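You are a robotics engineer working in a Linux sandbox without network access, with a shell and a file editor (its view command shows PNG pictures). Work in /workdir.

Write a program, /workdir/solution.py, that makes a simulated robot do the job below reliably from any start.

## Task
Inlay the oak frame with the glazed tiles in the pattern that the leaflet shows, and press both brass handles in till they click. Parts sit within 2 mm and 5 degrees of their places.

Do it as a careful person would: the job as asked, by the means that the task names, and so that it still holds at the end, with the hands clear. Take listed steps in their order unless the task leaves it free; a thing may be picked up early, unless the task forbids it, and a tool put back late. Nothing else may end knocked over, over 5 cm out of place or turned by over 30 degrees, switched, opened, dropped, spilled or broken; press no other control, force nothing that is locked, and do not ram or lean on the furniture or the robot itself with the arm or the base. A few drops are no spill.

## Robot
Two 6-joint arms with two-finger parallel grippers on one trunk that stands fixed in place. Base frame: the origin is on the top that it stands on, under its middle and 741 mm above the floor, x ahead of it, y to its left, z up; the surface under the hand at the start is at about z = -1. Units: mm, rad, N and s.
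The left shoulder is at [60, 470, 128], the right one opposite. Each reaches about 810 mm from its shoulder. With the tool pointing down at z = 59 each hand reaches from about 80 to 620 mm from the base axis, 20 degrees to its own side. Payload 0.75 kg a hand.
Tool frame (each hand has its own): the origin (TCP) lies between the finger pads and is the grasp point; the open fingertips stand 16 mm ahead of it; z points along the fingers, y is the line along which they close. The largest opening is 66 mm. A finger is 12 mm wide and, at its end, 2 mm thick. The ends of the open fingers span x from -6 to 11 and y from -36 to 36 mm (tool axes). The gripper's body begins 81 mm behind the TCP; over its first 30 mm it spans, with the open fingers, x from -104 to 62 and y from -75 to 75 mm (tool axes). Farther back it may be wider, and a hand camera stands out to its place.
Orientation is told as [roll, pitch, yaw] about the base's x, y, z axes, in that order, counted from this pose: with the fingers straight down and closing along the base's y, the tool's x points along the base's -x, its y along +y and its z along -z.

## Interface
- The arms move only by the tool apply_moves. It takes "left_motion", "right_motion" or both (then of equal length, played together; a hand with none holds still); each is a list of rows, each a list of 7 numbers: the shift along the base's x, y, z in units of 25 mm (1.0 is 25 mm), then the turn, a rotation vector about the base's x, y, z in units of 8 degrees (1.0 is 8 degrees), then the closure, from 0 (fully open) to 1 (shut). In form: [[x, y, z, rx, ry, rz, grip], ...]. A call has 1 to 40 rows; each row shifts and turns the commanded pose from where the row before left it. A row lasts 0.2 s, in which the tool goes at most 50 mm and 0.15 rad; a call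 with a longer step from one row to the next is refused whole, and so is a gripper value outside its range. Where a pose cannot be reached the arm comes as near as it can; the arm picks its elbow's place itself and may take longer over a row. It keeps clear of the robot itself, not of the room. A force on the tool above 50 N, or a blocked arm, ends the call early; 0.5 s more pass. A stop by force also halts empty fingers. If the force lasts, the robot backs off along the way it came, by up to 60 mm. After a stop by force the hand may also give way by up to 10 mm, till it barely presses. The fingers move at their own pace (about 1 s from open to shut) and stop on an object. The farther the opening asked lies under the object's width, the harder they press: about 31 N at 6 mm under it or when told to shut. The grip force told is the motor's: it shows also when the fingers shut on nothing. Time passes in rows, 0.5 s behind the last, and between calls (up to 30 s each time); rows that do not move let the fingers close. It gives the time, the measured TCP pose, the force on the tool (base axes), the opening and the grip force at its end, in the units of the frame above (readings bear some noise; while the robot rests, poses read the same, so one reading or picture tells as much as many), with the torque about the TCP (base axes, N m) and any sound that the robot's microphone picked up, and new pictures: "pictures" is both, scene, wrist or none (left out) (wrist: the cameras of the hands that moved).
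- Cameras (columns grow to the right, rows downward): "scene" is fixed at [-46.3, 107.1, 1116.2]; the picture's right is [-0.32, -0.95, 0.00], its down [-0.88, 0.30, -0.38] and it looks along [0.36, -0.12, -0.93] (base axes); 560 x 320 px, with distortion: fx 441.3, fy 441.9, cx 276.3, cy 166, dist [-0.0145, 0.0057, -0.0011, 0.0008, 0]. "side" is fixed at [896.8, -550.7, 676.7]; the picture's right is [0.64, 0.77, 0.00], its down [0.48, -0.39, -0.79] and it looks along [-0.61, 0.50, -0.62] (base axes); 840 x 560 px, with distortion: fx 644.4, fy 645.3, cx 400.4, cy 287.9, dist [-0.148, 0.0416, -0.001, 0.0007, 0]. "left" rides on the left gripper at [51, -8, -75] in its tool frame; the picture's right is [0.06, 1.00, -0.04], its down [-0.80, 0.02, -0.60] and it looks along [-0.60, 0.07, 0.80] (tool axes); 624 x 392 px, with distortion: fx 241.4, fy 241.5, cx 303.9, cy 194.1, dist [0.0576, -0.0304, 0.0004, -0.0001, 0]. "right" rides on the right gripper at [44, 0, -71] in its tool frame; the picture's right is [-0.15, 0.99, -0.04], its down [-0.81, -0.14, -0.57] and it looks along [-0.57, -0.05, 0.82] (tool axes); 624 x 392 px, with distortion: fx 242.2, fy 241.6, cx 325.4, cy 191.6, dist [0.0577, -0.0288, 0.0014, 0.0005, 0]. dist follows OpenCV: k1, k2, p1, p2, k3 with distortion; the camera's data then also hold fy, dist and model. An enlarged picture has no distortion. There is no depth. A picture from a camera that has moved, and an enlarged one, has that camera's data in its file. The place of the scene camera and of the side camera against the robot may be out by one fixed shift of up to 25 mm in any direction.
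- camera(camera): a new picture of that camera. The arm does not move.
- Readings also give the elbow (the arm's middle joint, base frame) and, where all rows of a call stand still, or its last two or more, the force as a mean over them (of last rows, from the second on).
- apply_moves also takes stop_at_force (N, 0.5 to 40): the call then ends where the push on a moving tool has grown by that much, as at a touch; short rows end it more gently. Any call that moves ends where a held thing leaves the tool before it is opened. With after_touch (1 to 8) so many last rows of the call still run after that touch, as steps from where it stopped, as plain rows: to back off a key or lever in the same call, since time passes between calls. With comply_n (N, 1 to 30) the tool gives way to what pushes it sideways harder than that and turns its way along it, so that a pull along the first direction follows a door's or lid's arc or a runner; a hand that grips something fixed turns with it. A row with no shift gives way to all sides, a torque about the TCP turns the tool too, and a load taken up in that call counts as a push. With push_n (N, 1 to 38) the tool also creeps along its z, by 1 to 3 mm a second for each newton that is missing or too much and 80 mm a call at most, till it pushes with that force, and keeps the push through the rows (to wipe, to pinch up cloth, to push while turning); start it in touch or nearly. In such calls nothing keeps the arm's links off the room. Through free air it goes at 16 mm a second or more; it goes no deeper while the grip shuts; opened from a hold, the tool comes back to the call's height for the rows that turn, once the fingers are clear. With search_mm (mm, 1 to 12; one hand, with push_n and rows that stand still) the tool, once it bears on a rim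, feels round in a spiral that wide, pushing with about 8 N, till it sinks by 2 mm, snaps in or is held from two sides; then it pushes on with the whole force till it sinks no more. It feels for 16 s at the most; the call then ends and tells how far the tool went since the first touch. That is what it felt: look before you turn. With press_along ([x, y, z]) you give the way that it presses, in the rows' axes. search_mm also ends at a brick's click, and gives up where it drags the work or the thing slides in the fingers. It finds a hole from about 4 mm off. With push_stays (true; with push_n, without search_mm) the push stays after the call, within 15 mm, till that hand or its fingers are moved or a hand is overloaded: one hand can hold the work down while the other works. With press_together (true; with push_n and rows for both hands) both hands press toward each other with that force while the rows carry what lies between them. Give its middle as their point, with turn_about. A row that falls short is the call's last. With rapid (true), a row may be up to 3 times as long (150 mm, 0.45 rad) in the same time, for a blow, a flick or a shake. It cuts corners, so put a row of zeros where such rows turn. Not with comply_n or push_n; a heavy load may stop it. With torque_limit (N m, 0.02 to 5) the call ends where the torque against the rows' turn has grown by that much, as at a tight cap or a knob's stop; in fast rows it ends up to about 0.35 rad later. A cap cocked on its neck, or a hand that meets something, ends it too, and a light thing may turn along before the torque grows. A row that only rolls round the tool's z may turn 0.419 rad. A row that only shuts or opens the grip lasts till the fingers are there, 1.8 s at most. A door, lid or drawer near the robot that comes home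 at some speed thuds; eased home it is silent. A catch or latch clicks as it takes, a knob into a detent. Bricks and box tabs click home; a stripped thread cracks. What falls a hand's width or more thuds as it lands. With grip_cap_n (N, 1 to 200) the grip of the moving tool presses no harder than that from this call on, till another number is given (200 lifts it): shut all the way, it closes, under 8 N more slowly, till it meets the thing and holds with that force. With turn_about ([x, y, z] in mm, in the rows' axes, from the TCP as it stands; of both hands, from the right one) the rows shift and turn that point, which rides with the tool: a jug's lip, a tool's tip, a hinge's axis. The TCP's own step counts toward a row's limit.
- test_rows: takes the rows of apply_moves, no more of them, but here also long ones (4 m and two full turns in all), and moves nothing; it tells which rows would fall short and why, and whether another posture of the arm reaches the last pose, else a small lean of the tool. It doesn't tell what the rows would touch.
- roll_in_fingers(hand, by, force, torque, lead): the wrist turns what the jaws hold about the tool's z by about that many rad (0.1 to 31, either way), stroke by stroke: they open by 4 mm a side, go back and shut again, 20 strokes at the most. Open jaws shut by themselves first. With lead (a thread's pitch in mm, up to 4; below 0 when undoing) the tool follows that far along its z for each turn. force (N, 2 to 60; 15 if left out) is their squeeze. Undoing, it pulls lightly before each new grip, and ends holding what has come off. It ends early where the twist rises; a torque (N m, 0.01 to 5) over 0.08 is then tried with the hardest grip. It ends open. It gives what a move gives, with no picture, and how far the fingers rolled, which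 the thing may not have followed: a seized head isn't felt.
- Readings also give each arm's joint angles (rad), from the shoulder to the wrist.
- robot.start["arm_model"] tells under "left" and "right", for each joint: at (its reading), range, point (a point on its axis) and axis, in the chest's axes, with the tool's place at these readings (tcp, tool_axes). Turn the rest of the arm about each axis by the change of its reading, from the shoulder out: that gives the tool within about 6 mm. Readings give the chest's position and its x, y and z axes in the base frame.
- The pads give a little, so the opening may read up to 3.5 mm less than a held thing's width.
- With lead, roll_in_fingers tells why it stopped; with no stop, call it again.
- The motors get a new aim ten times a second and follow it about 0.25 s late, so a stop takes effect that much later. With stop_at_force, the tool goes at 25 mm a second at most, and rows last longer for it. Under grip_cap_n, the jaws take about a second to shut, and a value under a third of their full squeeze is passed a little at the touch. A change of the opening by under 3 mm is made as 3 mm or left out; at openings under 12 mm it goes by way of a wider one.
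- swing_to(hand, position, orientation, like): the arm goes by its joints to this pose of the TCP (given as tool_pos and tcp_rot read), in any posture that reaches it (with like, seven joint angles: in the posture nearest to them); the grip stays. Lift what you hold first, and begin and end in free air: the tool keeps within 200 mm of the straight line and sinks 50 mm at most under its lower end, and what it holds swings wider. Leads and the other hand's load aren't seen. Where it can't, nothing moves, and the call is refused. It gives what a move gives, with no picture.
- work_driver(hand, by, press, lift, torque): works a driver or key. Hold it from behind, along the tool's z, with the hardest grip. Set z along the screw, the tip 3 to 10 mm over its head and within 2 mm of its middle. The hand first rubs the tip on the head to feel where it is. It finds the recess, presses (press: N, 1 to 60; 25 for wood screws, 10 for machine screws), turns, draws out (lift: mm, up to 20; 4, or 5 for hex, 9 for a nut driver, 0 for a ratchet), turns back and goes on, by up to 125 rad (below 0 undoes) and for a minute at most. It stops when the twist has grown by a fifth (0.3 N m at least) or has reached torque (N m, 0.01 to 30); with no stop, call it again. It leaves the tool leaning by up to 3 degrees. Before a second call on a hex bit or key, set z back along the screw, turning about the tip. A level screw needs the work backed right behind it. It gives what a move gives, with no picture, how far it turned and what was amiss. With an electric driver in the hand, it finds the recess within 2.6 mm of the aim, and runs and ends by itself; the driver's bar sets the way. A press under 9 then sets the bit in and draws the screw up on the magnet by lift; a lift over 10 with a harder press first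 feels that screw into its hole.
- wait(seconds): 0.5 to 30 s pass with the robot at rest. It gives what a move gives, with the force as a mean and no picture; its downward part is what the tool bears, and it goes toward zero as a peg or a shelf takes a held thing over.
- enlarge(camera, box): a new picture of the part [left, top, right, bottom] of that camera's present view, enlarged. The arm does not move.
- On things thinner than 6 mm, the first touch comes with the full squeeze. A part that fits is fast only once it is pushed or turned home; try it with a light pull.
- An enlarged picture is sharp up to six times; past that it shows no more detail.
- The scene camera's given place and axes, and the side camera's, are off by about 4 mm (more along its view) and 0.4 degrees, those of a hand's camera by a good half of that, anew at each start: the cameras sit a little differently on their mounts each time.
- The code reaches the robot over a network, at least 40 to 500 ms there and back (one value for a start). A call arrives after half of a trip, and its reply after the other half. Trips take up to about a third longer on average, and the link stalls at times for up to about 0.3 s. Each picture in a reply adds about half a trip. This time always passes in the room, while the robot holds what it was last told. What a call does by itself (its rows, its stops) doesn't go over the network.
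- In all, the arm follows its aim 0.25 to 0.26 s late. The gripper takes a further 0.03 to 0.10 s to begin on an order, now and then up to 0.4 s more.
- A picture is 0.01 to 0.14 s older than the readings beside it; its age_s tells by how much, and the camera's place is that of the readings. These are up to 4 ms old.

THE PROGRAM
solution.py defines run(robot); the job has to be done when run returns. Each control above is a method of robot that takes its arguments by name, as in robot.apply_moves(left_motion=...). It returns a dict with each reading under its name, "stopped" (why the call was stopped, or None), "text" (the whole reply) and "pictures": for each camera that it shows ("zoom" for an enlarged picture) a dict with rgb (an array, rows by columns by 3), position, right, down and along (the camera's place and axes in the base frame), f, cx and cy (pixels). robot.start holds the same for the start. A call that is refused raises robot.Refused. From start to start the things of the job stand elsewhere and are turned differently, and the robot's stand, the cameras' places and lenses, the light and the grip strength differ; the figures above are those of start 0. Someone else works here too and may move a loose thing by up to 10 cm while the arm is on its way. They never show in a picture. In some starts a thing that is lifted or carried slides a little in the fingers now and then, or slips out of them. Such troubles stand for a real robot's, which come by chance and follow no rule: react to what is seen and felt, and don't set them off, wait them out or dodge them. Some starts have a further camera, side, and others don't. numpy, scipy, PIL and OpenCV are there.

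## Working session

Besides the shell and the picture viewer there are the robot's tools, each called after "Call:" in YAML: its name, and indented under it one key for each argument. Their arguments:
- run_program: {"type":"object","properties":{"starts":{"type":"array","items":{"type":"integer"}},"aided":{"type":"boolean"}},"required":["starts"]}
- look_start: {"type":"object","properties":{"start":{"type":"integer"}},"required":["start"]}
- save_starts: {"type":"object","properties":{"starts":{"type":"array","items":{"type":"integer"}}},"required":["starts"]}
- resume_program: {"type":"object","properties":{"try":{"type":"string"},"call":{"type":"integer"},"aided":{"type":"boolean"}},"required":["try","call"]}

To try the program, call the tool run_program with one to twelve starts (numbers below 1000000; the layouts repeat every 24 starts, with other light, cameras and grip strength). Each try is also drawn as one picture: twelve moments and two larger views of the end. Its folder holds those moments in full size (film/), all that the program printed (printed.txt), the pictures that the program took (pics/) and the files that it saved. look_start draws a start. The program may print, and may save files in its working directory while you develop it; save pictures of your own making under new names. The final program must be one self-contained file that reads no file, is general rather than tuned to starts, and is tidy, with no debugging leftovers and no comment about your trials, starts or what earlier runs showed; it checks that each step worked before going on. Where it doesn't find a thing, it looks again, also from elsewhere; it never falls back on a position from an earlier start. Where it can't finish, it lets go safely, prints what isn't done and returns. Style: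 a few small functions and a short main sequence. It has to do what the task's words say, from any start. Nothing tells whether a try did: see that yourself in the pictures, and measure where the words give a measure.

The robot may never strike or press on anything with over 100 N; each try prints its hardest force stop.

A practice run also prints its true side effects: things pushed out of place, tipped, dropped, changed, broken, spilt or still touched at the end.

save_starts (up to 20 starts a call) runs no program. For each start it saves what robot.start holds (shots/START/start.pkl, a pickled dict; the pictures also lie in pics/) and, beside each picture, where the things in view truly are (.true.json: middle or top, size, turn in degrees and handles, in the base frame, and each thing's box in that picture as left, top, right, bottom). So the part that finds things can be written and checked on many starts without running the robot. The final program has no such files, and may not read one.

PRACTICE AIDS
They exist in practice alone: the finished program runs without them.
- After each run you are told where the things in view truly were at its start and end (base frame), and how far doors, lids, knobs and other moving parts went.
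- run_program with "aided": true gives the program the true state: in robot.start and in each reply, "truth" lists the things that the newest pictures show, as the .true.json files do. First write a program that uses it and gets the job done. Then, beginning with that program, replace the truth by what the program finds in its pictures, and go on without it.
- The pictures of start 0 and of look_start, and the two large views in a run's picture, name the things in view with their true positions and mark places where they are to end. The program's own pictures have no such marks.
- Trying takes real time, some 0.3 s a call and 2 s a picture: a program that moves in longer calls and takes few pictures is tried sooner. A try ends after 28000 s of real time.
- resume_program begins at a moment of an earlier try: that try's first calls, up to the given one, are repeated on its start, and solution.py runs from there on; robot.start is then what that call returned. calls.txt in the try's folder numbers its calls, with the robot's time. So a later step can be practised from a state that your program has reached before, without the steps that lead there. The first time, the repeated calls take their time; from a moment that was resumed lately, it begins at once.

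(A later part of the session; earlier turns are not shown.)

View /workdir/tmp/m0.png

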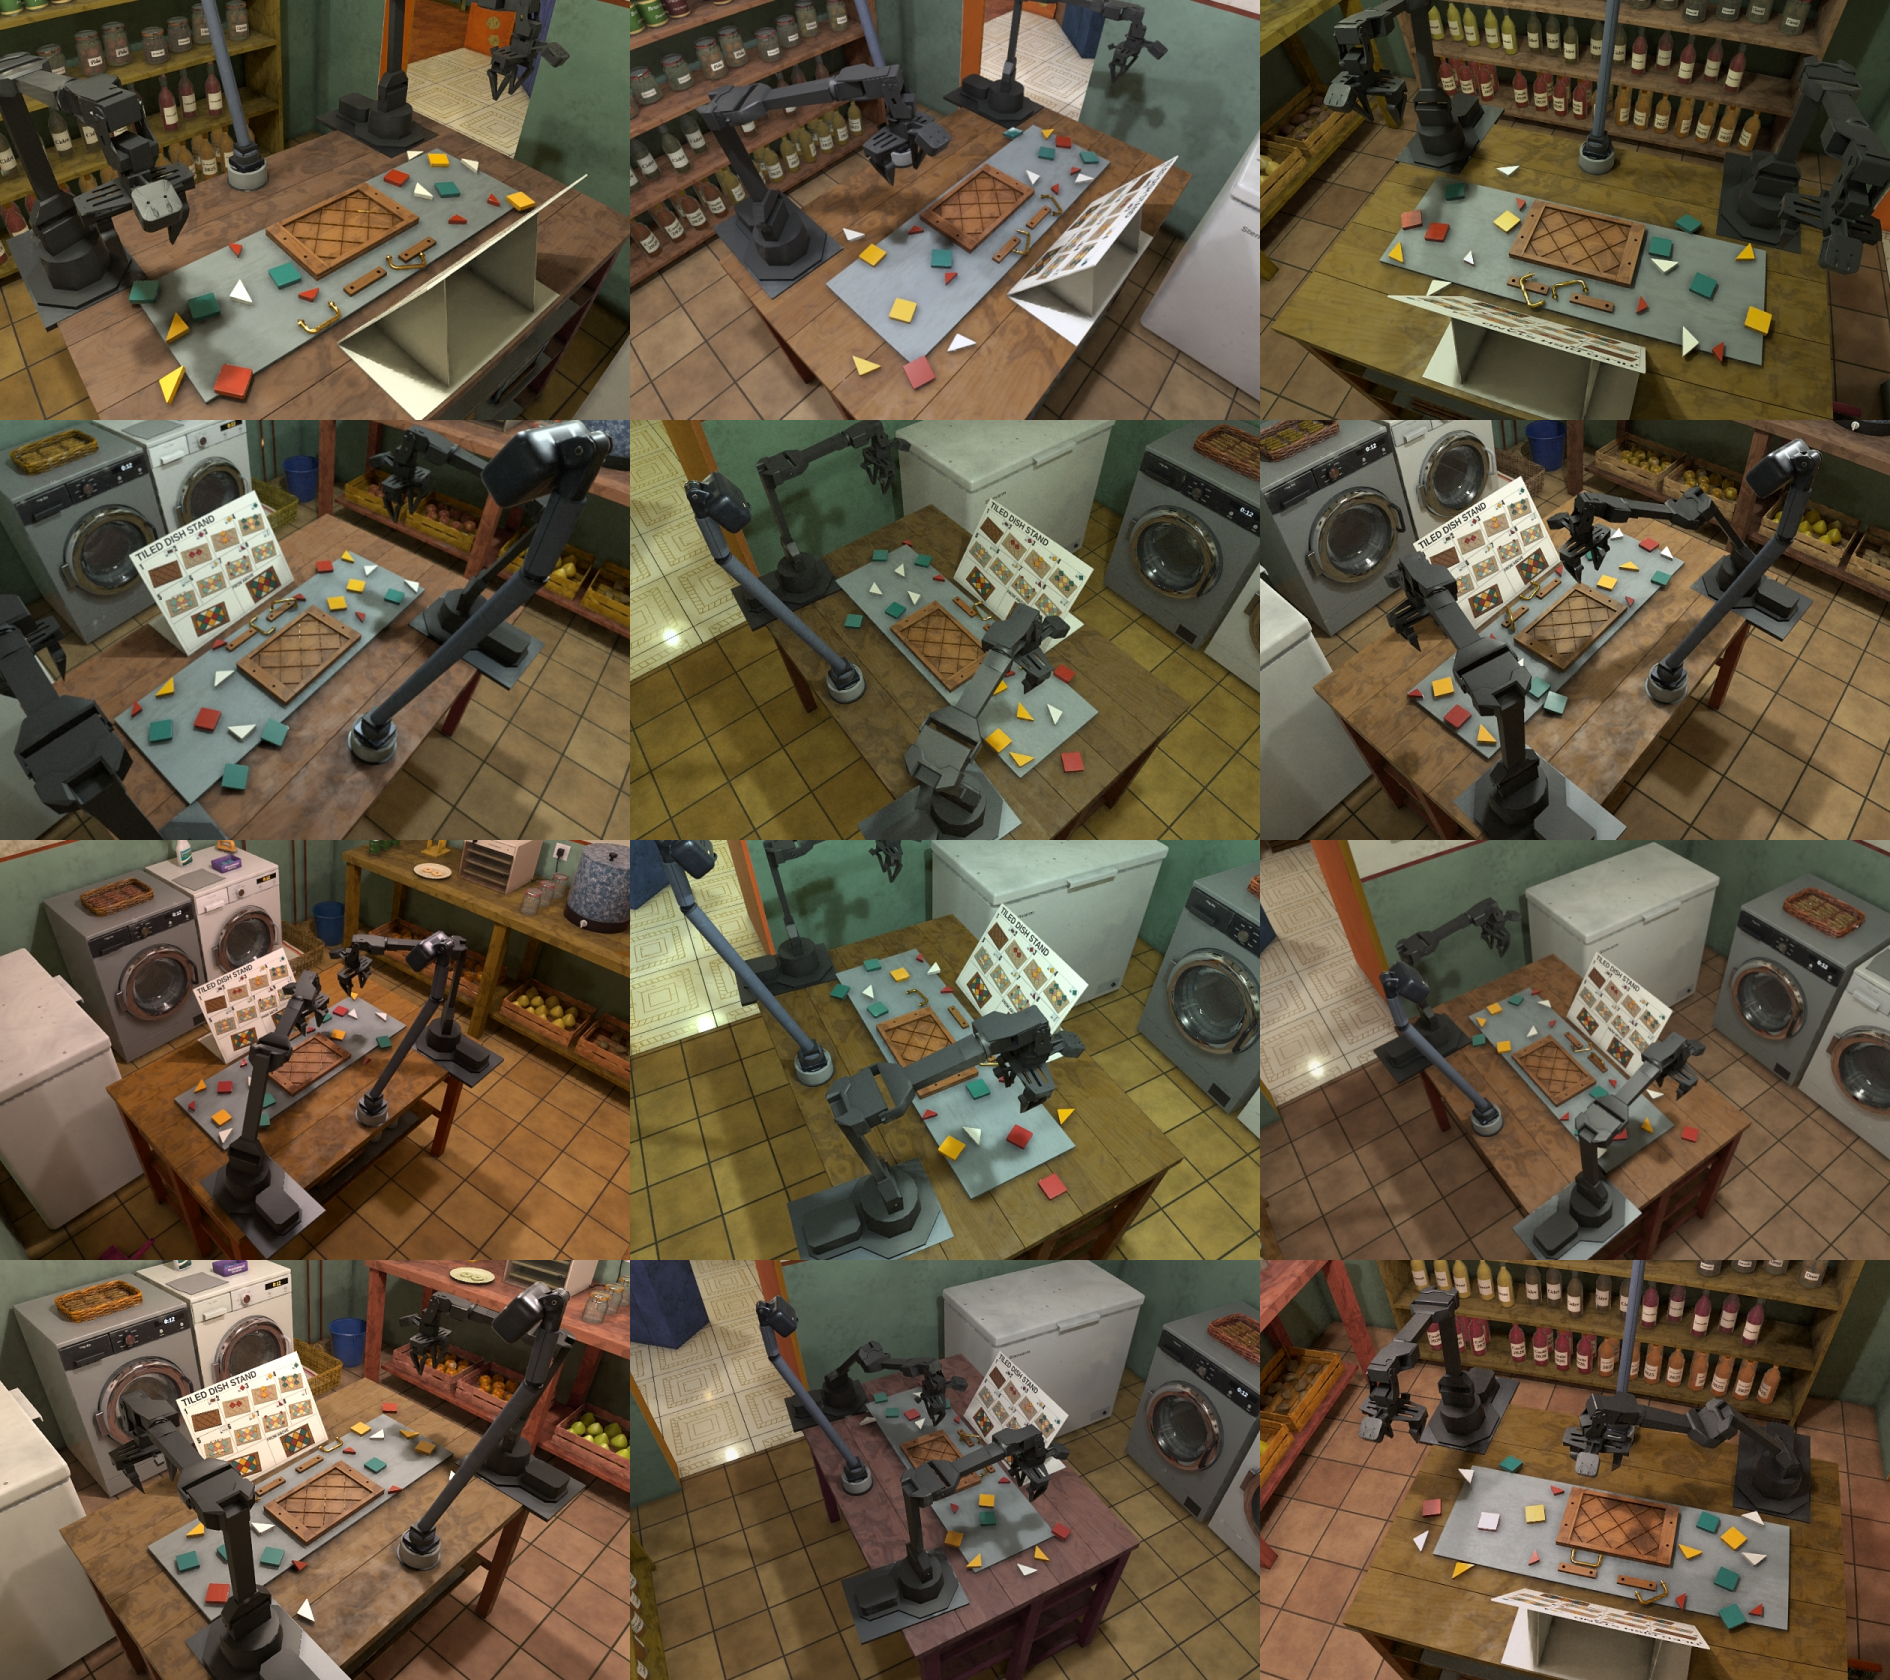

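Call:
look_start:
  start: 1

```text
t: 0.0
left_tool_pos: [396.3, 606.3, 208.7]
left_tcp_rot: [-0.011, 0.028, 0.006]
left_wrist_force: [0.5, 0.7, 0.9]
left_moment: [0.02, 0.04, 0.0]
left_width: 65.9
left_gripper_force: 0.1
left_joint angles: [-0.384, 0.033, 0.0, 1.595, -0.002, 1.543, -0.38]
left_elbow: [124.0, 496.0, 426.1]
right_tool_pos: [317.8, -271.9, 289.4]
right_tcp_rot: [-0.008, 0.01, 0.002]
right_wrist_force: [-0.5, -0.5, 0.7]
right_moment: [0.04, -0.04, 0.0]
right_width: 65.9
right_gripper_force: 0.1
right_joint angles: [0.656, -0.087, 0.0, 1.466, 0.0, 1.777, 0.653]
right_elbow: [85.9, -450.0, 432.2]
chest position: [0.0, 0.1, 128.1]
chest axes: [[1.0, 0.0, 0.0], [0.0, 1.0, 0.0], [0.0, 0.0, 1.0]]
pictures: runs/003_start1/pics/000_scene.png, runs/003_start1/pics/000_right.png, runs/003_start1/pics/000_left.png, runs/003_start1/pics/000_side.png
```

View /workdir/runs/003_start1/pics/000_side.png

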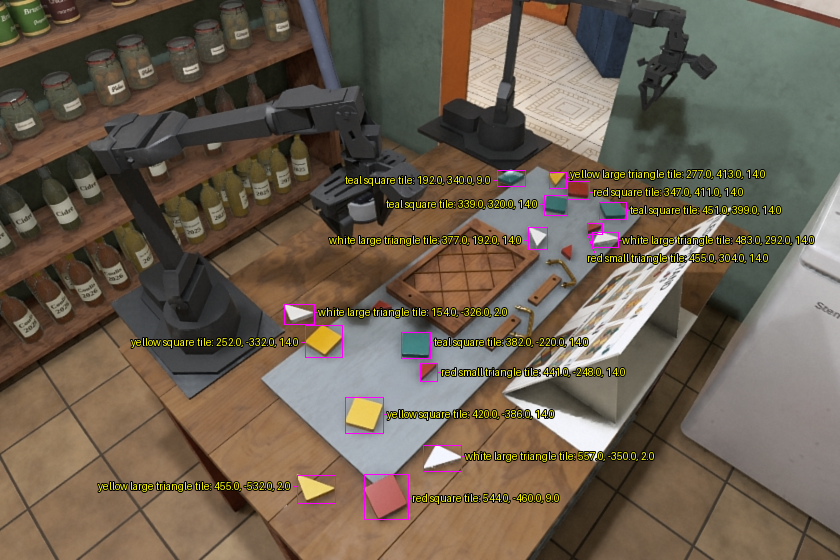

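```bash
cd /workdir; cat > solution.py <<'E'
import numpy as np, json, pickle
def run(robot):
    print(robot.start.get('truth'))
    print([m for m in dir(robot) if not m.startswith('_')])
    for cam,box in [('scene',[115,0,310,150]),('scene',[220,80,300,130]),('scene',[160,100,230,140]),('scene',[250,45,300,85]),('side',[380,300,600,450]),('side',[340,240,570,370]),('right',[480,60,590,130]),('side',[490,310,600,380]),('scene',[180,140,330,250])]:
        r=robot.enlarge(camera=cam,box=box)
        print(cam,box,{k:(v if k!='rgb' else v.shape) for k,v in r['pictures']['zoom'].items()})
        print([k for k in r])
        print(r.get('truth'))
E
```

```text
(no output)
```

Call:
run_program:
  starts: [0]
  aided: true

```text
start 0: the program ran to its end; ended at 2 s after 9 calls; force stops 0; side effects: none; picture: runs/004_start0/film.png
truly, at the start (base frame, mm): red square tile middle [490.0, -364.0, 17.0], turned -142.0 degrees; red square tile middle [261.0, 276.0, 17.0], turned -76.0 degrees; yellow square tile middle [521.0, 436.0, 17.0], turned -16.0 degrees; yellow square tile middle [274.0, 429.0, 17.0], turned 138.0 degrees; teal square tile middle [219.0, -390.0, 17.0], turned 144.0 degrees; teal square tile middle [354.0, -154.0, 17.0], turned 78.0 degrees; teal square tile middle [324.0, -320.0, 17.0], turned 164.0 degrees; teal square tile middle [376.0, 334.0, 17.0], turned -32.0 degrees; white large triangle tile middle [339.0, -253.0, 17.0], turned 167.0 degrees; white large triangle tile middle [349.0, 485.0, 17.0], turned -16.0 degrees; white large triangle tile middle [340.0, 271.0, 17.0], turned 165.0 degrees; white large triangle tile middle [198.0, 411.0, 5.0], turned 94.0 degrees; yellow large triangle tile middle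 [423.0, -447.0, 8.0], turned 125.0 degrees; yellow large triangle tile middle [342.0, -380.0, 17.0], turned -44.0 degrees; red small triangle tile middle [418.0, -147.0, 17.0], turned 117.0 degrees; red small triangle tile middle [478.0, 390.0, 17.0], turned 17.0 degrees
truly, at the end (base frame, mm): red square tile middle [490.0, -364.0, 17.0], turned -142.0 degrees; red square tile middle [261.0, 276.0, 17.0], turned -76.0 degrees; yellow square tile middle [521.0, 436.0, 17.0], turned -16.0 degrees; yellow square tile middle [274.0, 429.0, 17.0], turned 138.0 degrees; teal square tile middle [219.0, -390.0, 17.0], turned 144.0 degrees; teal square tile middle [354.0, -154.0, 17.0], turned 78.0 degrees; teal square tile middle [324.0, -320.0, 17.0], turned 164.0 degrees; teal square tile middle [376.0, 334.0, 17.0], turned -32.0 degrees; white large triangle tile middle [339.0, -253.0, 17.0], turned 167.0 degrees; white large triangle tile middle [349.0, 485.0, 17.0], turned -16.0 degrees; white large triangle tile middle [340.0, 271.0, 17.0], turned 165.0 degrees; white large triangle tile middle [198.0, 411.0, 5.0], turned 94.0 degrees; yellow large triangle tile middle [423.0, -447.0, 8.0], turned 125.0 degrees; yellow large triangle tile middle [342.0, -380.0, 17.0], turned -44.0 degrees; red small triangle tile middle [418.0, -147.0, 17.0], turned 117.0 degrees; red small triangle tile middle [478.0, 390.0, 17.0], turned 17.0 degrees
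75.0, 'age_s': 0.042, 'rgb': (318, 560, 3)}
['stopped', 'text', '2.89 times; it has an f, cx and cy of its own', 'truth', 'pictures']
[{'name': 'red square tile', 'centre': [490.0, -364.0, 17.0], 'size': [50.0, 50.0, 13.0], 'yaw': -142.0, 'tilt': 0, 'foot_top_z': [11.0, 24.0]}, {'name': 'red square tile', 'centre': [261.0, 276.0, 17.0], 'size': [50.0, 50.0, 13.0], 'yaw': -76.0, 'tilt': 0, 'foot_top_z': [11.0, 24.0]}, {'name': 'yellow square tile', 'centre': [521.0, 436.0, 17.0], 'size': [50.0, 50.0, 13.0], 'yaw': -16.0, 'tilt': 0, 'foot_top_z': [11.0, 24.0]}, {'name': 'yellow square tile', 'centre': [274.0, 429.0, 17.0], 'size': [50.0, 50.0, 13.0], 'yaw': 138.0, 'tilt': 0, 'foot_top_z': [11.0, 24.0]}, {'name': 'teal square tile', 'centre': [219.0, -390.0, 17.0], 'size': [50.0, 50.0, 13.0], 'yaw': 144.0, 'tilt': 0, 'foot_top_z': [11.0, 24.0]}, {'name': 'teal square tile', 'centre': [354.0, -154.0, 17.0], 'size': [50.0, 50.0, 13.0], 'yaw': 78.0, 'tilt': 0, 'foot_top_z': [11.0, 24.0]}, {'name': 'teal square tile', 'centre': [324.0, -320.0, 17.0], 'size': [50.0, 50.0, 13.0], 'yaw': 164.0, 'tilt': 0, 'foot_top_z': [11.0, 24.0]}, {'name': 'teal square tile', 'centre': [376.0, 334.0, 17.0], 'size': [50.0, 50.0, 13.0], 'yaw': -32.0, 'tilt': 0, 'foot_top_z': [11.0, 24.0]}, {'name': 'white large triangle tile', 'centre': [339.0, -253.0, 17.0], 'size': [65.0, 32.0, 13.0], 'yaw': 167.0, 'tilt': 0, 'foot_top_z': [11.0, 24.0]}, {'name': 'white large triangle tile', 'centre': [349.0, 485.0, 17.0], 'size': [65.0, 32.0, 13.0], 'yaw': -16.0, 'tilt': 0, 'foot_top_z': [11.0, 24.0]}, {'name': 'white large triangle tile', 'centre': [340.0, 271.0, 17.0], 'size': [65.0, 32.0, 13.0], 'yaw': 165.0, 'tilt': 0, 'foot_top_z': [11.0, 24.0]}, {'name': 'white large triangle tile', 'centre': [198.0, 411.0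, 5.0], 'size': [65.0, 32.0, 13.0], 'yaw': 94.0, 'tilt': 0, 'foot_top_z': [-1.0, 12.0]}, {'name': 'yellow large triangle tile', 'centre': [423.0, -447.0, 8.0], 'size': [65.0, 32.0, 13.0], 'yaw': 125.0, 'tilt': 17, 'foot_top_z': [-8.0, 25.0]}, {'name': 'yellow large triangle tile', 'centre': [342.0, -380.0, 17.0], 'size': [65.0, 32.0, 13.0], 'yaw': -44.0, 'tilt': 0, 'foot_top_z': [11.0, 24.0]}, {'name': 'red small triangle tile', 'centre': [418.0, -147.0, 17.0], 'size': [31.0, 31.0, 13.0], 'yaw': 117.0, 'tilt': 0, 'foot_top_z': [11.0, 24.0]}, {'name': 'red small triangle tile', 'centre': [478.0, 390.0, 17.0], 'size': [31.0, 31.0, 13.0], 'yaw': 17.0, 'tilt': 0, 'foot_top_z': [11.0, 24.0]}]
```

```bash
cd /workdir; ls runs/004_start0 runs/004_start0/*/; cat runs/004_start0/calls.txt; grep -v "^\[{" runs/004_start0/printed.txt | cut -c1-400| head -8; python3 -c "
import cv2,glob,numpy as np
fs=sorted(glob.glob('runs/004_start0/pics/*zoom*.png'))
ims=[cv2.imread(f) for f in fs]
print([i.shape for i in ims])
def pad(i):
    o=np.zeros((580,840,3),np.uint8); o[:i.shape[0],:i.shape[1]]=i[:580,:840]; return o
cv2.imwrite('tmp/a.png',np.vstack([np.hstack([pad(ims[0])[:440,:560],pad(ims[1])[:440,:560],pad(ims[8])[:440,:560]]),np.hstack([pad(ims[2])[:440,:560],pad(ims[3])[:440,:560],pad(ims[6])[:440,:560]])]))
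cv2.imwrite('tmp/b.png',np.vstack([np.hstack([pad(ims[4]),pad(ims[5])]),np.hstack([pad(ims[7]),pad(ims[6])])]))
"
```

```text
runs/004_start0:
calls.txt
film
film.png
pics
printed.txt
solution.py

runs/004_start0/film/:
00_0s.png
01_0s.png
02_0s.png
03_0s.png
04_0s.png
05_0s.png
06_2s.png
07_2s.png
08_2s.png
09_2s.png
10_2s.png
11_2s.png

runs/004_start0/pics/:
000_left.json
000_left.png
000_right.json
000_right.png
000_scene.json
000_scene.png
000_side.json
000_side.png
001_zoom.json
001_zoom.png
002_zoom.json
002_zoom.png
003_zoom.json
003_zoom.png
004_zoom.json
004_zoom.png
005_zoom.json
005_zoom.png
006_zoom.json
006_zoom.png
007_zoom.json
007_zoom.png
008_zoom.json
008_zoom.png
009_zoom.json
009_zoom.png
1 0.1 s enlarge
2 0.3 s enlarge
3 0.6 s enlarge
4 0.8 s enlarge
5 1.0 s enlarge
6 1.2 s enlarge
7 1.5 s enlarge
8 1.7 s enlarge
9 1.9 s enlarge
['Refused', 'start']
scene [115, 0, 310, 150] {'position': array([ -46.3,  107.1, 1116.2]), 'right': array([-0.3201, -0.9474,  0.    ]), 'down': array([-0.8767,  0.2962, -0.3791]), 'along': array([ 0.3592, -0.1213, -0.9253]), 'f': 934.2, 'cx': 415.7, 'cy': 351.7, 'age_s': 0.017, 'rgb': (318, 560, 3)}
['stopped', 'text', '2.12 times; it has an f, cx and cy of its own', 'truth', 'pictures']
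scene [220, 80, 300, 130] {'position': array([ -46.3,  107.1, 1116.2]), 'right': array([-0.3201, -0.9474,  0.    ]), 'down': array([-0.8767,  0.2962, -0.3791]), 'along': array([ 0.3592, -0.1213, -0.9253]), 'f': 2808.8, 'cx': 383.9, 'cy': 546.7, 'age_s': 0.037, 'rgb': (318, 560, 3)}
['stopped', 'text', '6.36 times; it has an f, cx and cy of its own', 'truth', 'pictures']
scene [160, 100, 230, 140] {'position': array([ -46.3,  107.1, 1116.2]), 'right': array([-0.3201, -0.9474,  0.    ]), 'down': array([-0.8767,  0.2962, -0.3791]), 'along': array([ 0.3592, -0.1213, -0.9253]), 'f': 3508.0, 'cx': 926.9, 'cy': 524.4, 'age_s': 0.024, 'rgb': (318, 560, 3)}
['stopped', 'text', '7.95 times; it has an f, cx and cy of its own', 'truth', 'pictures']
scene [250, 45, 300, 85] {'position': array([ -46.3,  107.1, 1116.2]), 'right': array([-0.3201, -0.9474,  0.    ]), 'down': array([-0.8767,  0.2962, -0.3791]), 'along': array([ 0.3592, -0.1213, -0.9253]), 'f': 3515.4, 'cx': 290.6, 'cy': 962.5, 'age_s': 0.044, 'rgb': (318, 560, 3)}
[(318, 560, 3), (318, 560, 3), (318, 560, 3), (318, 560, 3), (564, 840, 3), (564, 840, 3), (388, 624, 3), (564, 840, 3), (318, 560, 3)]
```

View /workdir/tmp/a.png

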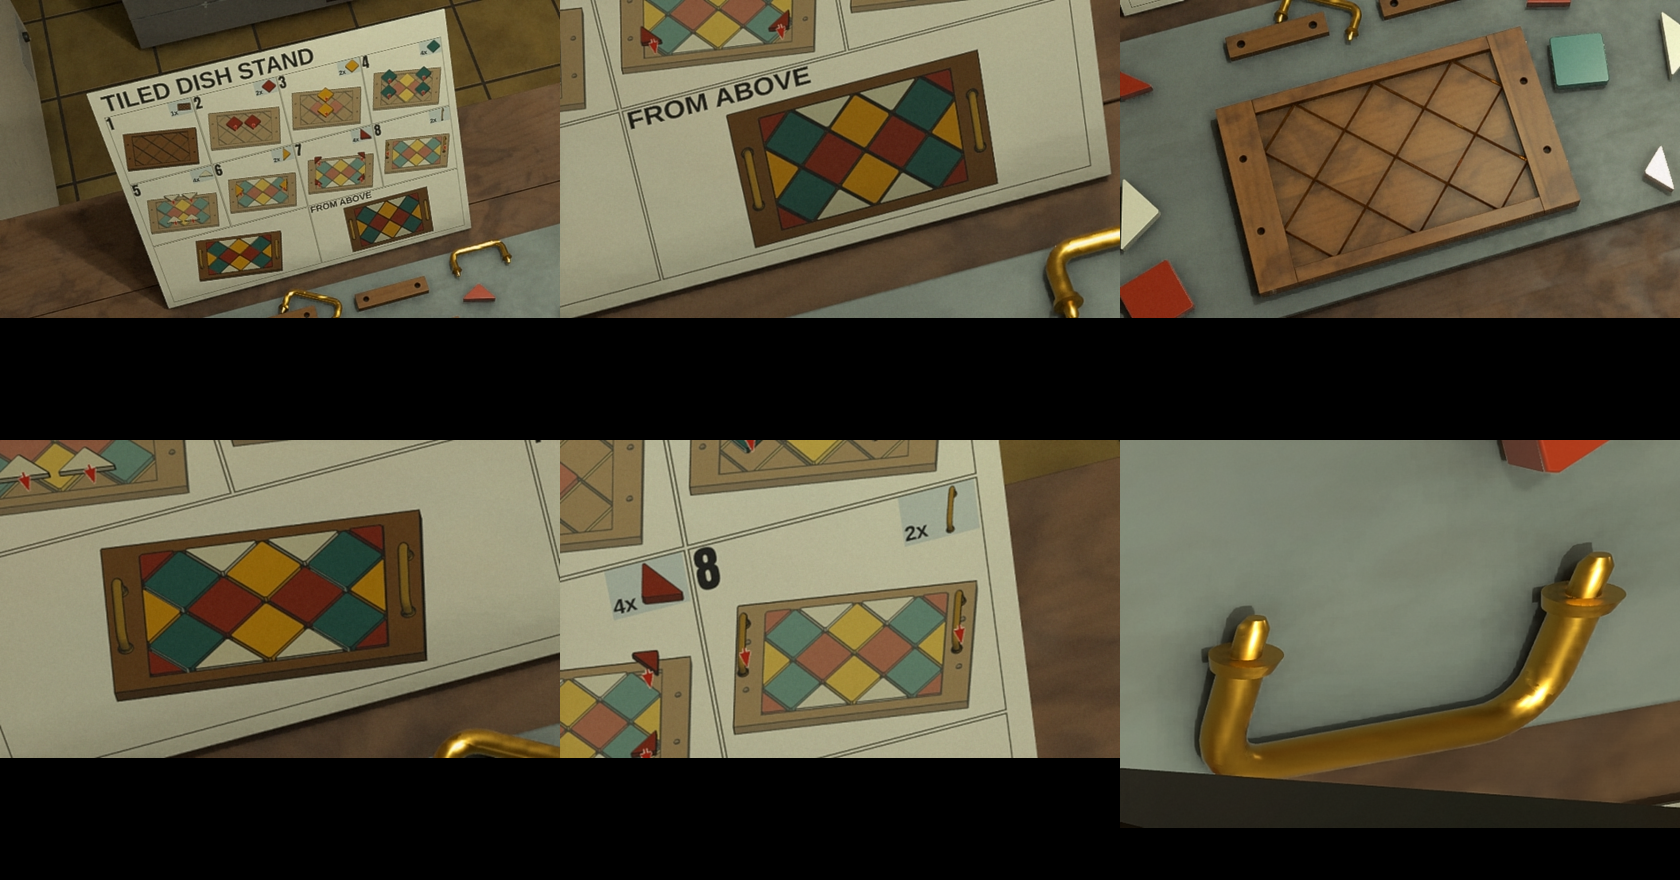

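View /workdir/tmp/b.png

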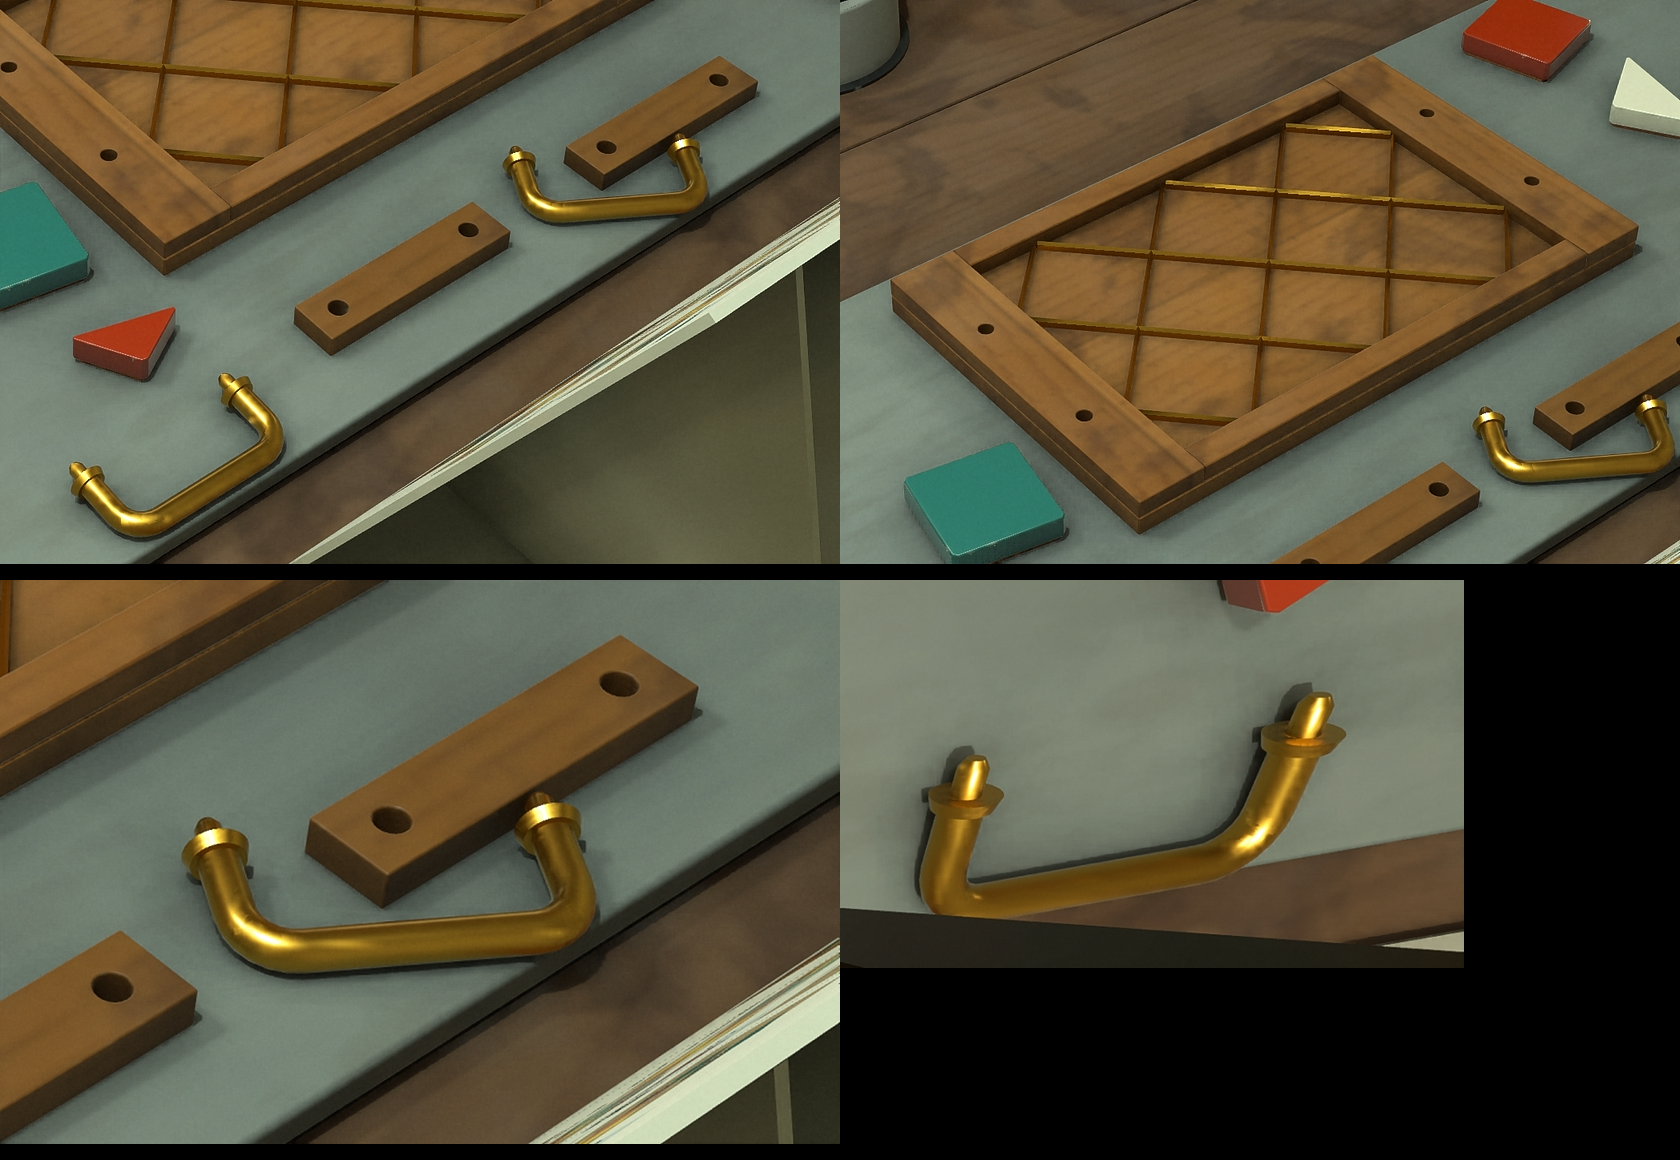

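View /workdir/runs/004_start0/film.png

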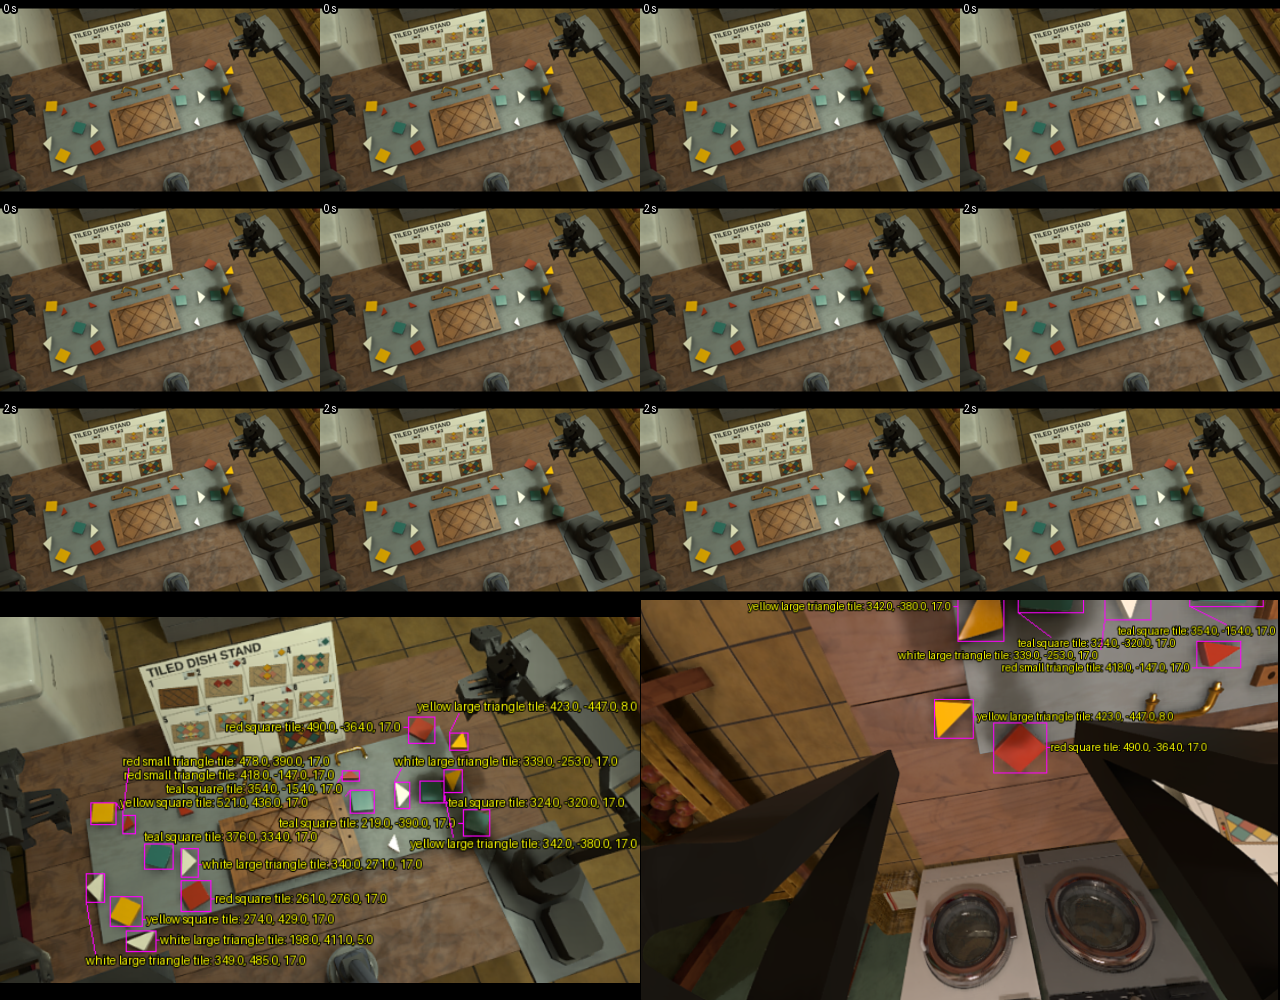

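```bash
cd /workdir; python3 - <<'E'
import json,glob,collections,pickle,numpy as np
allp=[]
for i in range(24):
    names={}
    for f in glob.glob(f'/workdir/shots/{i}/pics/*.true.json'):
        j=json.load(open(f))
        for t in j['things']:
            names[(t['name'],tuple(t.get('centre',t.get('top',[]))))]=t
    T=list(names.values())
    s=pickle.load(open(f'shots/{i}/start.pkl','rb'))
    print(i,len(set(tuple(t['size']) for t in T)),sorted(set(t['foot_top_z'][0] for t in T if t['tilt']==0)),[(t['name'].split()[1][:2],t['tilt']) for t in T if t['tilt']], s['pictures']['scene']['position'].round(),round(s['pictures']['scene']['f']),round(s['pictures']['left']['f']),round(s['pictures']['right']['f']),s['arm_model']['left']['point'][1],s['chest position'][2])
    allp+= [t['centre'] for t in T]
    if i==0: sz=set()
    sz|=set(tuple(t['size']) for t in T)
print(sz)
a=np.array(allp); print(a.min(0),a.max(0))
d=np.hypot(a[:,0]-60,abs(a[:,1])-470); print(np.sort(d)[:8],np.sort(d)[-8:])
from scipy.spatial.transform import Rotation as Ro
for i in range(0,24,2):
    s=pickle.load(open(f'shots/{i}/start.pkl','rb'))
    for h in('left','right'):
        R=Ro.from_euler('xyz',s[h+'_tcp_rot']).as_matrix()@np.diag([-1,1,-1.]); p=s['pictures'][h]
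        print(h[0],(R.T@(p['position']-s[h+'_tool_pos'])).round(),(R.T@p['along']).round(2),(R.T@p['right']).round(2),np.round(s[h+'_tool_pos']),end=' ')
    print()
E
```

```text
0 3 [-1.0, 11.0] [('la', 17)] [ -46.  107. 1116.] 441 241 242 [60.0, 470.0, 0.0] 127.9
1 3 [-5.0, 7.0] [('sq', 18), ('sq', 15)] [-198.  -17. 1469.] 429 216 233 [60.0, 470.0, 0.0] 128.1
2 3 [-1.0, 11.0] [('sq', 12)] [ -39.   84. 1075.] 438 227 171 [60.0, 470.0, 0.0] 128.1
3 3 [7.0] [('sq', 13), ('sq', 18)] [ -32.  -54. 1097.] 429 189 184 [60.0, 470.0, 0.0] 127.9
4 3 [-6.0, 6.0] [('sq', 16)] [  13.   40. 1125.] 397 188 208 [60.0, 470.0, 0.0] 128.1
5 3 [12.0] [('sq', 13)] [ 346.   88. 1157.] 365 226 249 [60.0, 470.0, 0.0] 127.9
6 3 [11.0] [('sq', 19)] [ 421.  -25. 1476.] 442 256 217 [60.0, 470.0, 0.0] 128.3
7 3 [-2.0, 10.0] [('sq', 14)] [   8.  143. 1096.] 316 226 207 [60.0, 470.0, 0.0] 128.0
8 3 [-8.0, 4.0] [('sq', 11)] [ -70. -160. 1092.] 400 186 229 [60.0, 470.0, 0.0] 128.0
9 3 [-3.0, 9.0] [('sm', 41)] [ 261.  113. 1151.] 258 198 198 [60.0, 470.0, 0.0] 128.0
10 3 [-8.0, 4.0] [('sq', 14), ('la', 17)] [ 500. -139. 1142.] 421 184 228 [60.0, 470.0, 0.0] 128.0
11 3 [-4.0, 8.0] [('sq', 13)] [ -50.  286. 1433.] 415 194 237 [60.0, 470.0, 0.0] 128.1
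12 3 [-7.0, 5.0] [('sq', 16), ('sq', 17), ('sm', 90)] [ 472.   77. 1512.] 438 204 176 [60.0, 470.0, 0.0] 128.0
13 3 [-1.0, 11.0] [('sq', 18), ('sq', 19), ('la', 18)] [   7. -149. 1151.] 447 224 239 [60.0, 470.0, 0.0] 128.1
14 3 [-6.0, 6.0] [('sq', 23), ('sq', 24)] [ -22.  122. 1108.] 424 211 196 [60.0, 470.0, 0.0] 128.0
15 3 [-7.0, 5.0] [('sq', 12), ('la', 17), ('la', 20)] [ 516. -134. 1119.] 364 241 264 [60.0, 470.0, 0.0] 127.9
16 3 [-9.0, 3.0] [('sq', 12), ('sq', 15)] [ 1.000e+00 -1.700e+01  1.134e+03] 349 204 242 [60.0, 470.0, 0.0] 127.8
17 3 [-5.0, 7.0] [('sq', 17), ('sq', 17), ('la', 36), ('la', 15)] [ -96.  -94. 1065.] 380 199 184 [60.0, 470.0, 0.0] 128.1
18 3 [-8.0, 4.0] [('sq', 17)] [-163.  136. 1373.] 429 225 182 [60.0, 470.0, 0.0] 128.1
19 3 [-8.0, 4.0] [('sq', 12), ('la', 17)] [ 570.  127. 1092.] 354 210 206 [60.0, 470.0, 0.0] 128.1
20 3 [-9.0, 3.0] [('sq', 12), ('sq', 21), ('sm', 90)] [-172.   51. 1063.] 392 211 263 [60.0, 470.0, 0.0] 127.9
21 3 [-4.0, 8.0] [('sq', 13), ('la', 27)] [  39.   37. 1146.] 397 215 200 [60.0, 470.0, 0.0] 128.0
22 3 [-2.0, 10.0] [('sq', 12), ('sq', 24)] [1.000e+00 9.700e+01 1.104e+03] 357 212 218 [60.0, 470.0, 0.0] 127.9
23 3 [-6.0, 6.0] [('sq', 14), ('sm', 90)] [ 595.   83. 1086.] 389 209 209 [60.0, 470.0, 0.0] 127.9
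{(31.0, 31.0, 13.0), (65.0, 32.0, 13.0), (50.0, 50.0, 13.0)}
[  47. -560.   -2.] [558. 536.  18.]
[136.2974688  147.38385258 149.89329538 150.01333274 150.0833102
 156.38733964 160.44936896 163.47782724] [515.23295702 519.17241837 521.31084777 526.92693991 534.89625162
 538.10129158 551.00816691 588.0144556 ]
l [ 52.  -6. -75.] [-0.6   0.07  0.8 ] [ 0.05  1.   -0.04] [396. 471. 248.] r [ 45.   0. -72.] [-0.57 -0.05  0.82] [-0.15  0.99 -0.04] [ 376. -405.  254.] 
l [ 49.  -5. -76.] [-0.58 -0.01  0.82] [-0.05  1.   -0.01] [396. 470. 286.] r [ 53.   8. -72.] [-0.57 -0.01  0.82] [-0.05  1.   -0.02] [ 302. -409.  293.] 
l [ 49.  -2. -74.] [-0.55  0.06  0.83] [ 0.09  1.   -0.02] [396. 471. 259.] r [ 48.   2. -70.] [-0.52  0.01  0.86] [-0.13  0.99 -0.08] [ 282. -373.  265.] 
l [ 48.   4. -71.] [-0.52  0.04  0.86] [-0.02  1.   -0.06] [287.  23. 221.] r [ 48.   1. -75.] [-0.63 -0.07  0.77] [-0.07  1.    0.03] [ 334. -249.  223.] 
l [ 45.   3. -72.] [-0.5   0.1   0.86] [ 0.03  0.99 -0.09] [396. 469. 269.] r [ 52.   8. -72.] [-0.53  0.04  0.85] [-0.05  1.   -0.07] [ 395. -434.  274.] 
l [ 52.  -7. -74.] [-0.55  0.09  0.83] [ 0.15  0.99 -0.  ] [288.  -5. 214.] r [ 47.  -2. -71.] [-0.57 -0.    0.82] [-0.06  1.   -0.04] [ 404. -433.  239.] 
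l [ 48.  -1. -71.] [-0.62  0.1   0.78] [ 0.13  0.99 -0.02] [318. 153. 274.] r [ 47.   4. -75.] [-0.56 -0.06  0.82] [-0.03  1.    0.05] [ 315. -156.  217.] 
l [ 46.   0. -70.] [-0.53  0.03  0.85] [0.06 1.   0.01] [288.   4. 216.] r [ 55.   6. -76.] [-0.56 -0.01  0.83] [-0.03  1.   -0.  ] [ 366. -420.  318.] 
l [ 48.   5. -74.] [-0.55 -0.01  0.84] [-0.03  1.   -0.01] [396. 471. 277.] r [ 55.  -0. -75.] [-0.54 -0.07  0.84] [-0.09  1.    0.03] [ 308. -352.  283.] 
l [ 55.   3. -76.] [-0.59  0.1   0.8 ] [ 0.05  1.   -0.09] [396. 471. 241.] r [ 45.   8. -73.] [-0.59 -0.09  0.8 ] [-0.12  0.99  0.02] [ 340. -362.  247.] 
l [ 50.  -1. -70.] [-0.57  0.09  0.82] [ 0.07  1.   -0.06] [396. 469. 246.] r [ 48.  -0. -70.] [-0.64 -0.07  0.76] [-0.02  1.    0.08] [ 376. -420.  251.] 
l [ 46.  -2. -72.] [-0.63 -0.01  0.78] [0.08 0.99 0.07] [395. 471. 203.] r [ 53.   0. -70.] [-0.55 -0.06  0.83] [-0.03  1.    0.05] [ 306. -383.  318.] 
```

```bash
cd /workdir; mkdir -p exp; cat > exp/base.py <<'E'
import numpy as np, pickle, time
from scipy.spatial.transform import Rotation as Ro
DOWN=np.diag([-1.,1,-1])
def rz(a): return Ro.from_euler('z',a).as_matrix()
def rv(v): return Ro.from_rotvec(v).as_matrix()
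def lg(R): return Ro.from_matrix(R).as_rotvec()
LOG=[]
class Arm:
    def __init__(s,robot,n):
        s.robot,s.n=robot,n; s.take(robot.start); s.cp,s.cR=s.p.copy(),s.R.copy(); s.g=0.
    def take(s,r):
        s.r=r; s.p=np.array(r[s.n+'_tool_pos']); s.R=Ro.from_euler('xyz',r[s.n+'_tcp_rot']).as_matrix()@DOWN
        s.q=np.array(r[s.n+'_joint angles']); s.F=np.array(r[s.n+'_wrist_force']); s.w=r[s.n+'_width']
    def go(s,p=None,R=None,g=None,step=40,hold=0,tag='',**kw):
        p=s.cp if p is None else np.array(p,float); R=s.cR if R is None else R
        if g is not None: s.g=g
        d=p-s.cp; w=lg(R@s.cR.T)
        n=int(max(1,np.ceil(np.linalg.norm(d)/step),np.ceil(np.linalg.norm(w)/0.14)))
        rows=[[*map(float,d/n/25),*map(float,np.degrees(w)/n/8),s.g]]*n+[[0,0,0,0,0,0,s.g]]*hold
        r=s.robot.apply_moves(**{s.n+'_motion':rows},**kw)
        s.cp,s.cR=p.copy(),R.copy(); s.take(r)
        LOG.append(dict(tag=tag,arm=s.n,cp=s.cp,cR=s.cR,p=s.p,R=s.R,q=s.q,F=s.F,r=r))
        return r
    def show(s,t=''):
        print(t,'t',s.r['t'],'cmd',s.cp.round(1),'err',(s.p-s.cp).round(1),'rot',np.degrees(lg(s.R@s.cR.T)).round(2),'F',s.F,'w',s.w,s.r['stopped'] or '')
def save():
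    pickle.dump(LOG,open('log.pkl','wb')); print(' '*3200)
E
cat exp/base.py > solution.py; cat >> solution.py <<'E'
def run(robot):
    a=Arm(robot,'right'); t0=time.time()
    R=rz(0.95)@DOWN
    r=a.go([330,20,120],R,pictures='wrist'); a.show('go'); print(r['text'])
    for i in range(2): a.go(hold=3); a.show('hold')
    for ax in range(3):
        for d in [1]*6+[-1]*10+[1]*4:
            v=np.zeros(3); v[ax]=d
            a.go(a.cp+v); a.show('step')
    for d in [1]*4+[-1]*6:
        a.go(R=rz(np.radians(d*.5))@a.cR); a.show('turn')
    print(time.time()-t0)
    print(robot.test_rows(right_motion=[[10,10,0,0,0,0,0]])['text'])
    print(robot.test_rows(right_motion=[[0,0,0,0,0,10,0]]*4))
    save()
E
```

```text
(no output)
```

Call:
run_program:
  starts: [0]

```text
start 0: the program ran to its end; ended at 66 s after 75 calls; force stops 0; side effects: none; picture: runs/005_start0/film.png
truly, at the start (base frame, mm): red square tile middle [490.0, -364.0, 17.0], turned -142.0 degrees; red square tile middle [261.0, 276.0, 17.0], turned -76.0 degrees; yellow square tile middle [521.0, 436.0, 17.0], turned -16.0 degrees; yellow square tile middle [274.0, 429.0, 17.0], turned 138.0 degrees; teal square tile middle [219.0, -390.0, 17.0], turned 144.0 degrees; teal square tile middle [354.0, -154.0, 17.0], turned 78.0 degrees; teal square tile middle [324.0, -320.0, 17.0], turned 164.0 degrees; teal square tile middle [376.0, 334.0, 17.0], turned -32.0 degrees; white large triangle tile middle [339.0, -253.0, 17.0], turned 167.0 degrees; white large triangle tile middle [349.0, 485.0, 17.0], turned -16.0 degrees; white large triangle tile middle [340.0, 271.0, 17.0], turned 165.0 degrees; white large triangle tile middle [198.0, 411.0, 5.0], turned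 94.0 degrees; yellow large triangle tile middle [423.0, -447.0, 8.0], turned 125.0 degrees; yellow large triangle tile middle [342.0, -380.0, 17.0], turned -44.0 degrees; red small triangle tile middle [418.0, -147.0, 17.0], turned 117.0 degrees; red small triangle tile middle [478.0, 390.0, 17.0], turned 17.0 degrees
truly, at the end (base frame, mm): red square tile middle [490.0, -364.0, 17.0], turned -142.0 degrees; red square tile middle [261.0, 276.0, 17.0], turned -76.0 degrees; yellow square tile middle [521.0, 436.0, 17.0], turned -16.0 degrees; yellow square tile middle [274.0, 429.0, 17.0], turned 138.0 degrees; teal square tile middle [219.0, -390.0, 17.0], turned 144.0 degrees; teal square tile middle [354.0, -154.0, 17.0], turned 78.0 degrees; teal square tile middle [324.0, -320.0, 17.0], turned 164.0 degrees; teal square tile middle [376.0, 334.0, 17.0], turned -32.0 degrees; white large triangle tile middle [339.0, -253.0, 17.0], turned 167.0 degrees; white large triangle tile middle [349.0, 485.0, 17.0], turned -16.0 degrees; white large triangle tile middle [340.0, 271.0, 17.0], turned 165.0 degrees; white large triangle tile middle [198.0, 411.0, 5.0], turned 94.0 degrees; yellow large triangle tile middle [423.0, -447.0, 8.0], turned 125.0 degrees; yellow large triangle tile middle [342.0, -380.0, 17.0], turned -44.0 degrees; red small triangle tile middle [418.0, -147.0, 17.0], turned 117.0 degrees; red small triangle tile middle [478.0, 390.0, 17.0], turned 17.0 degrees
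```

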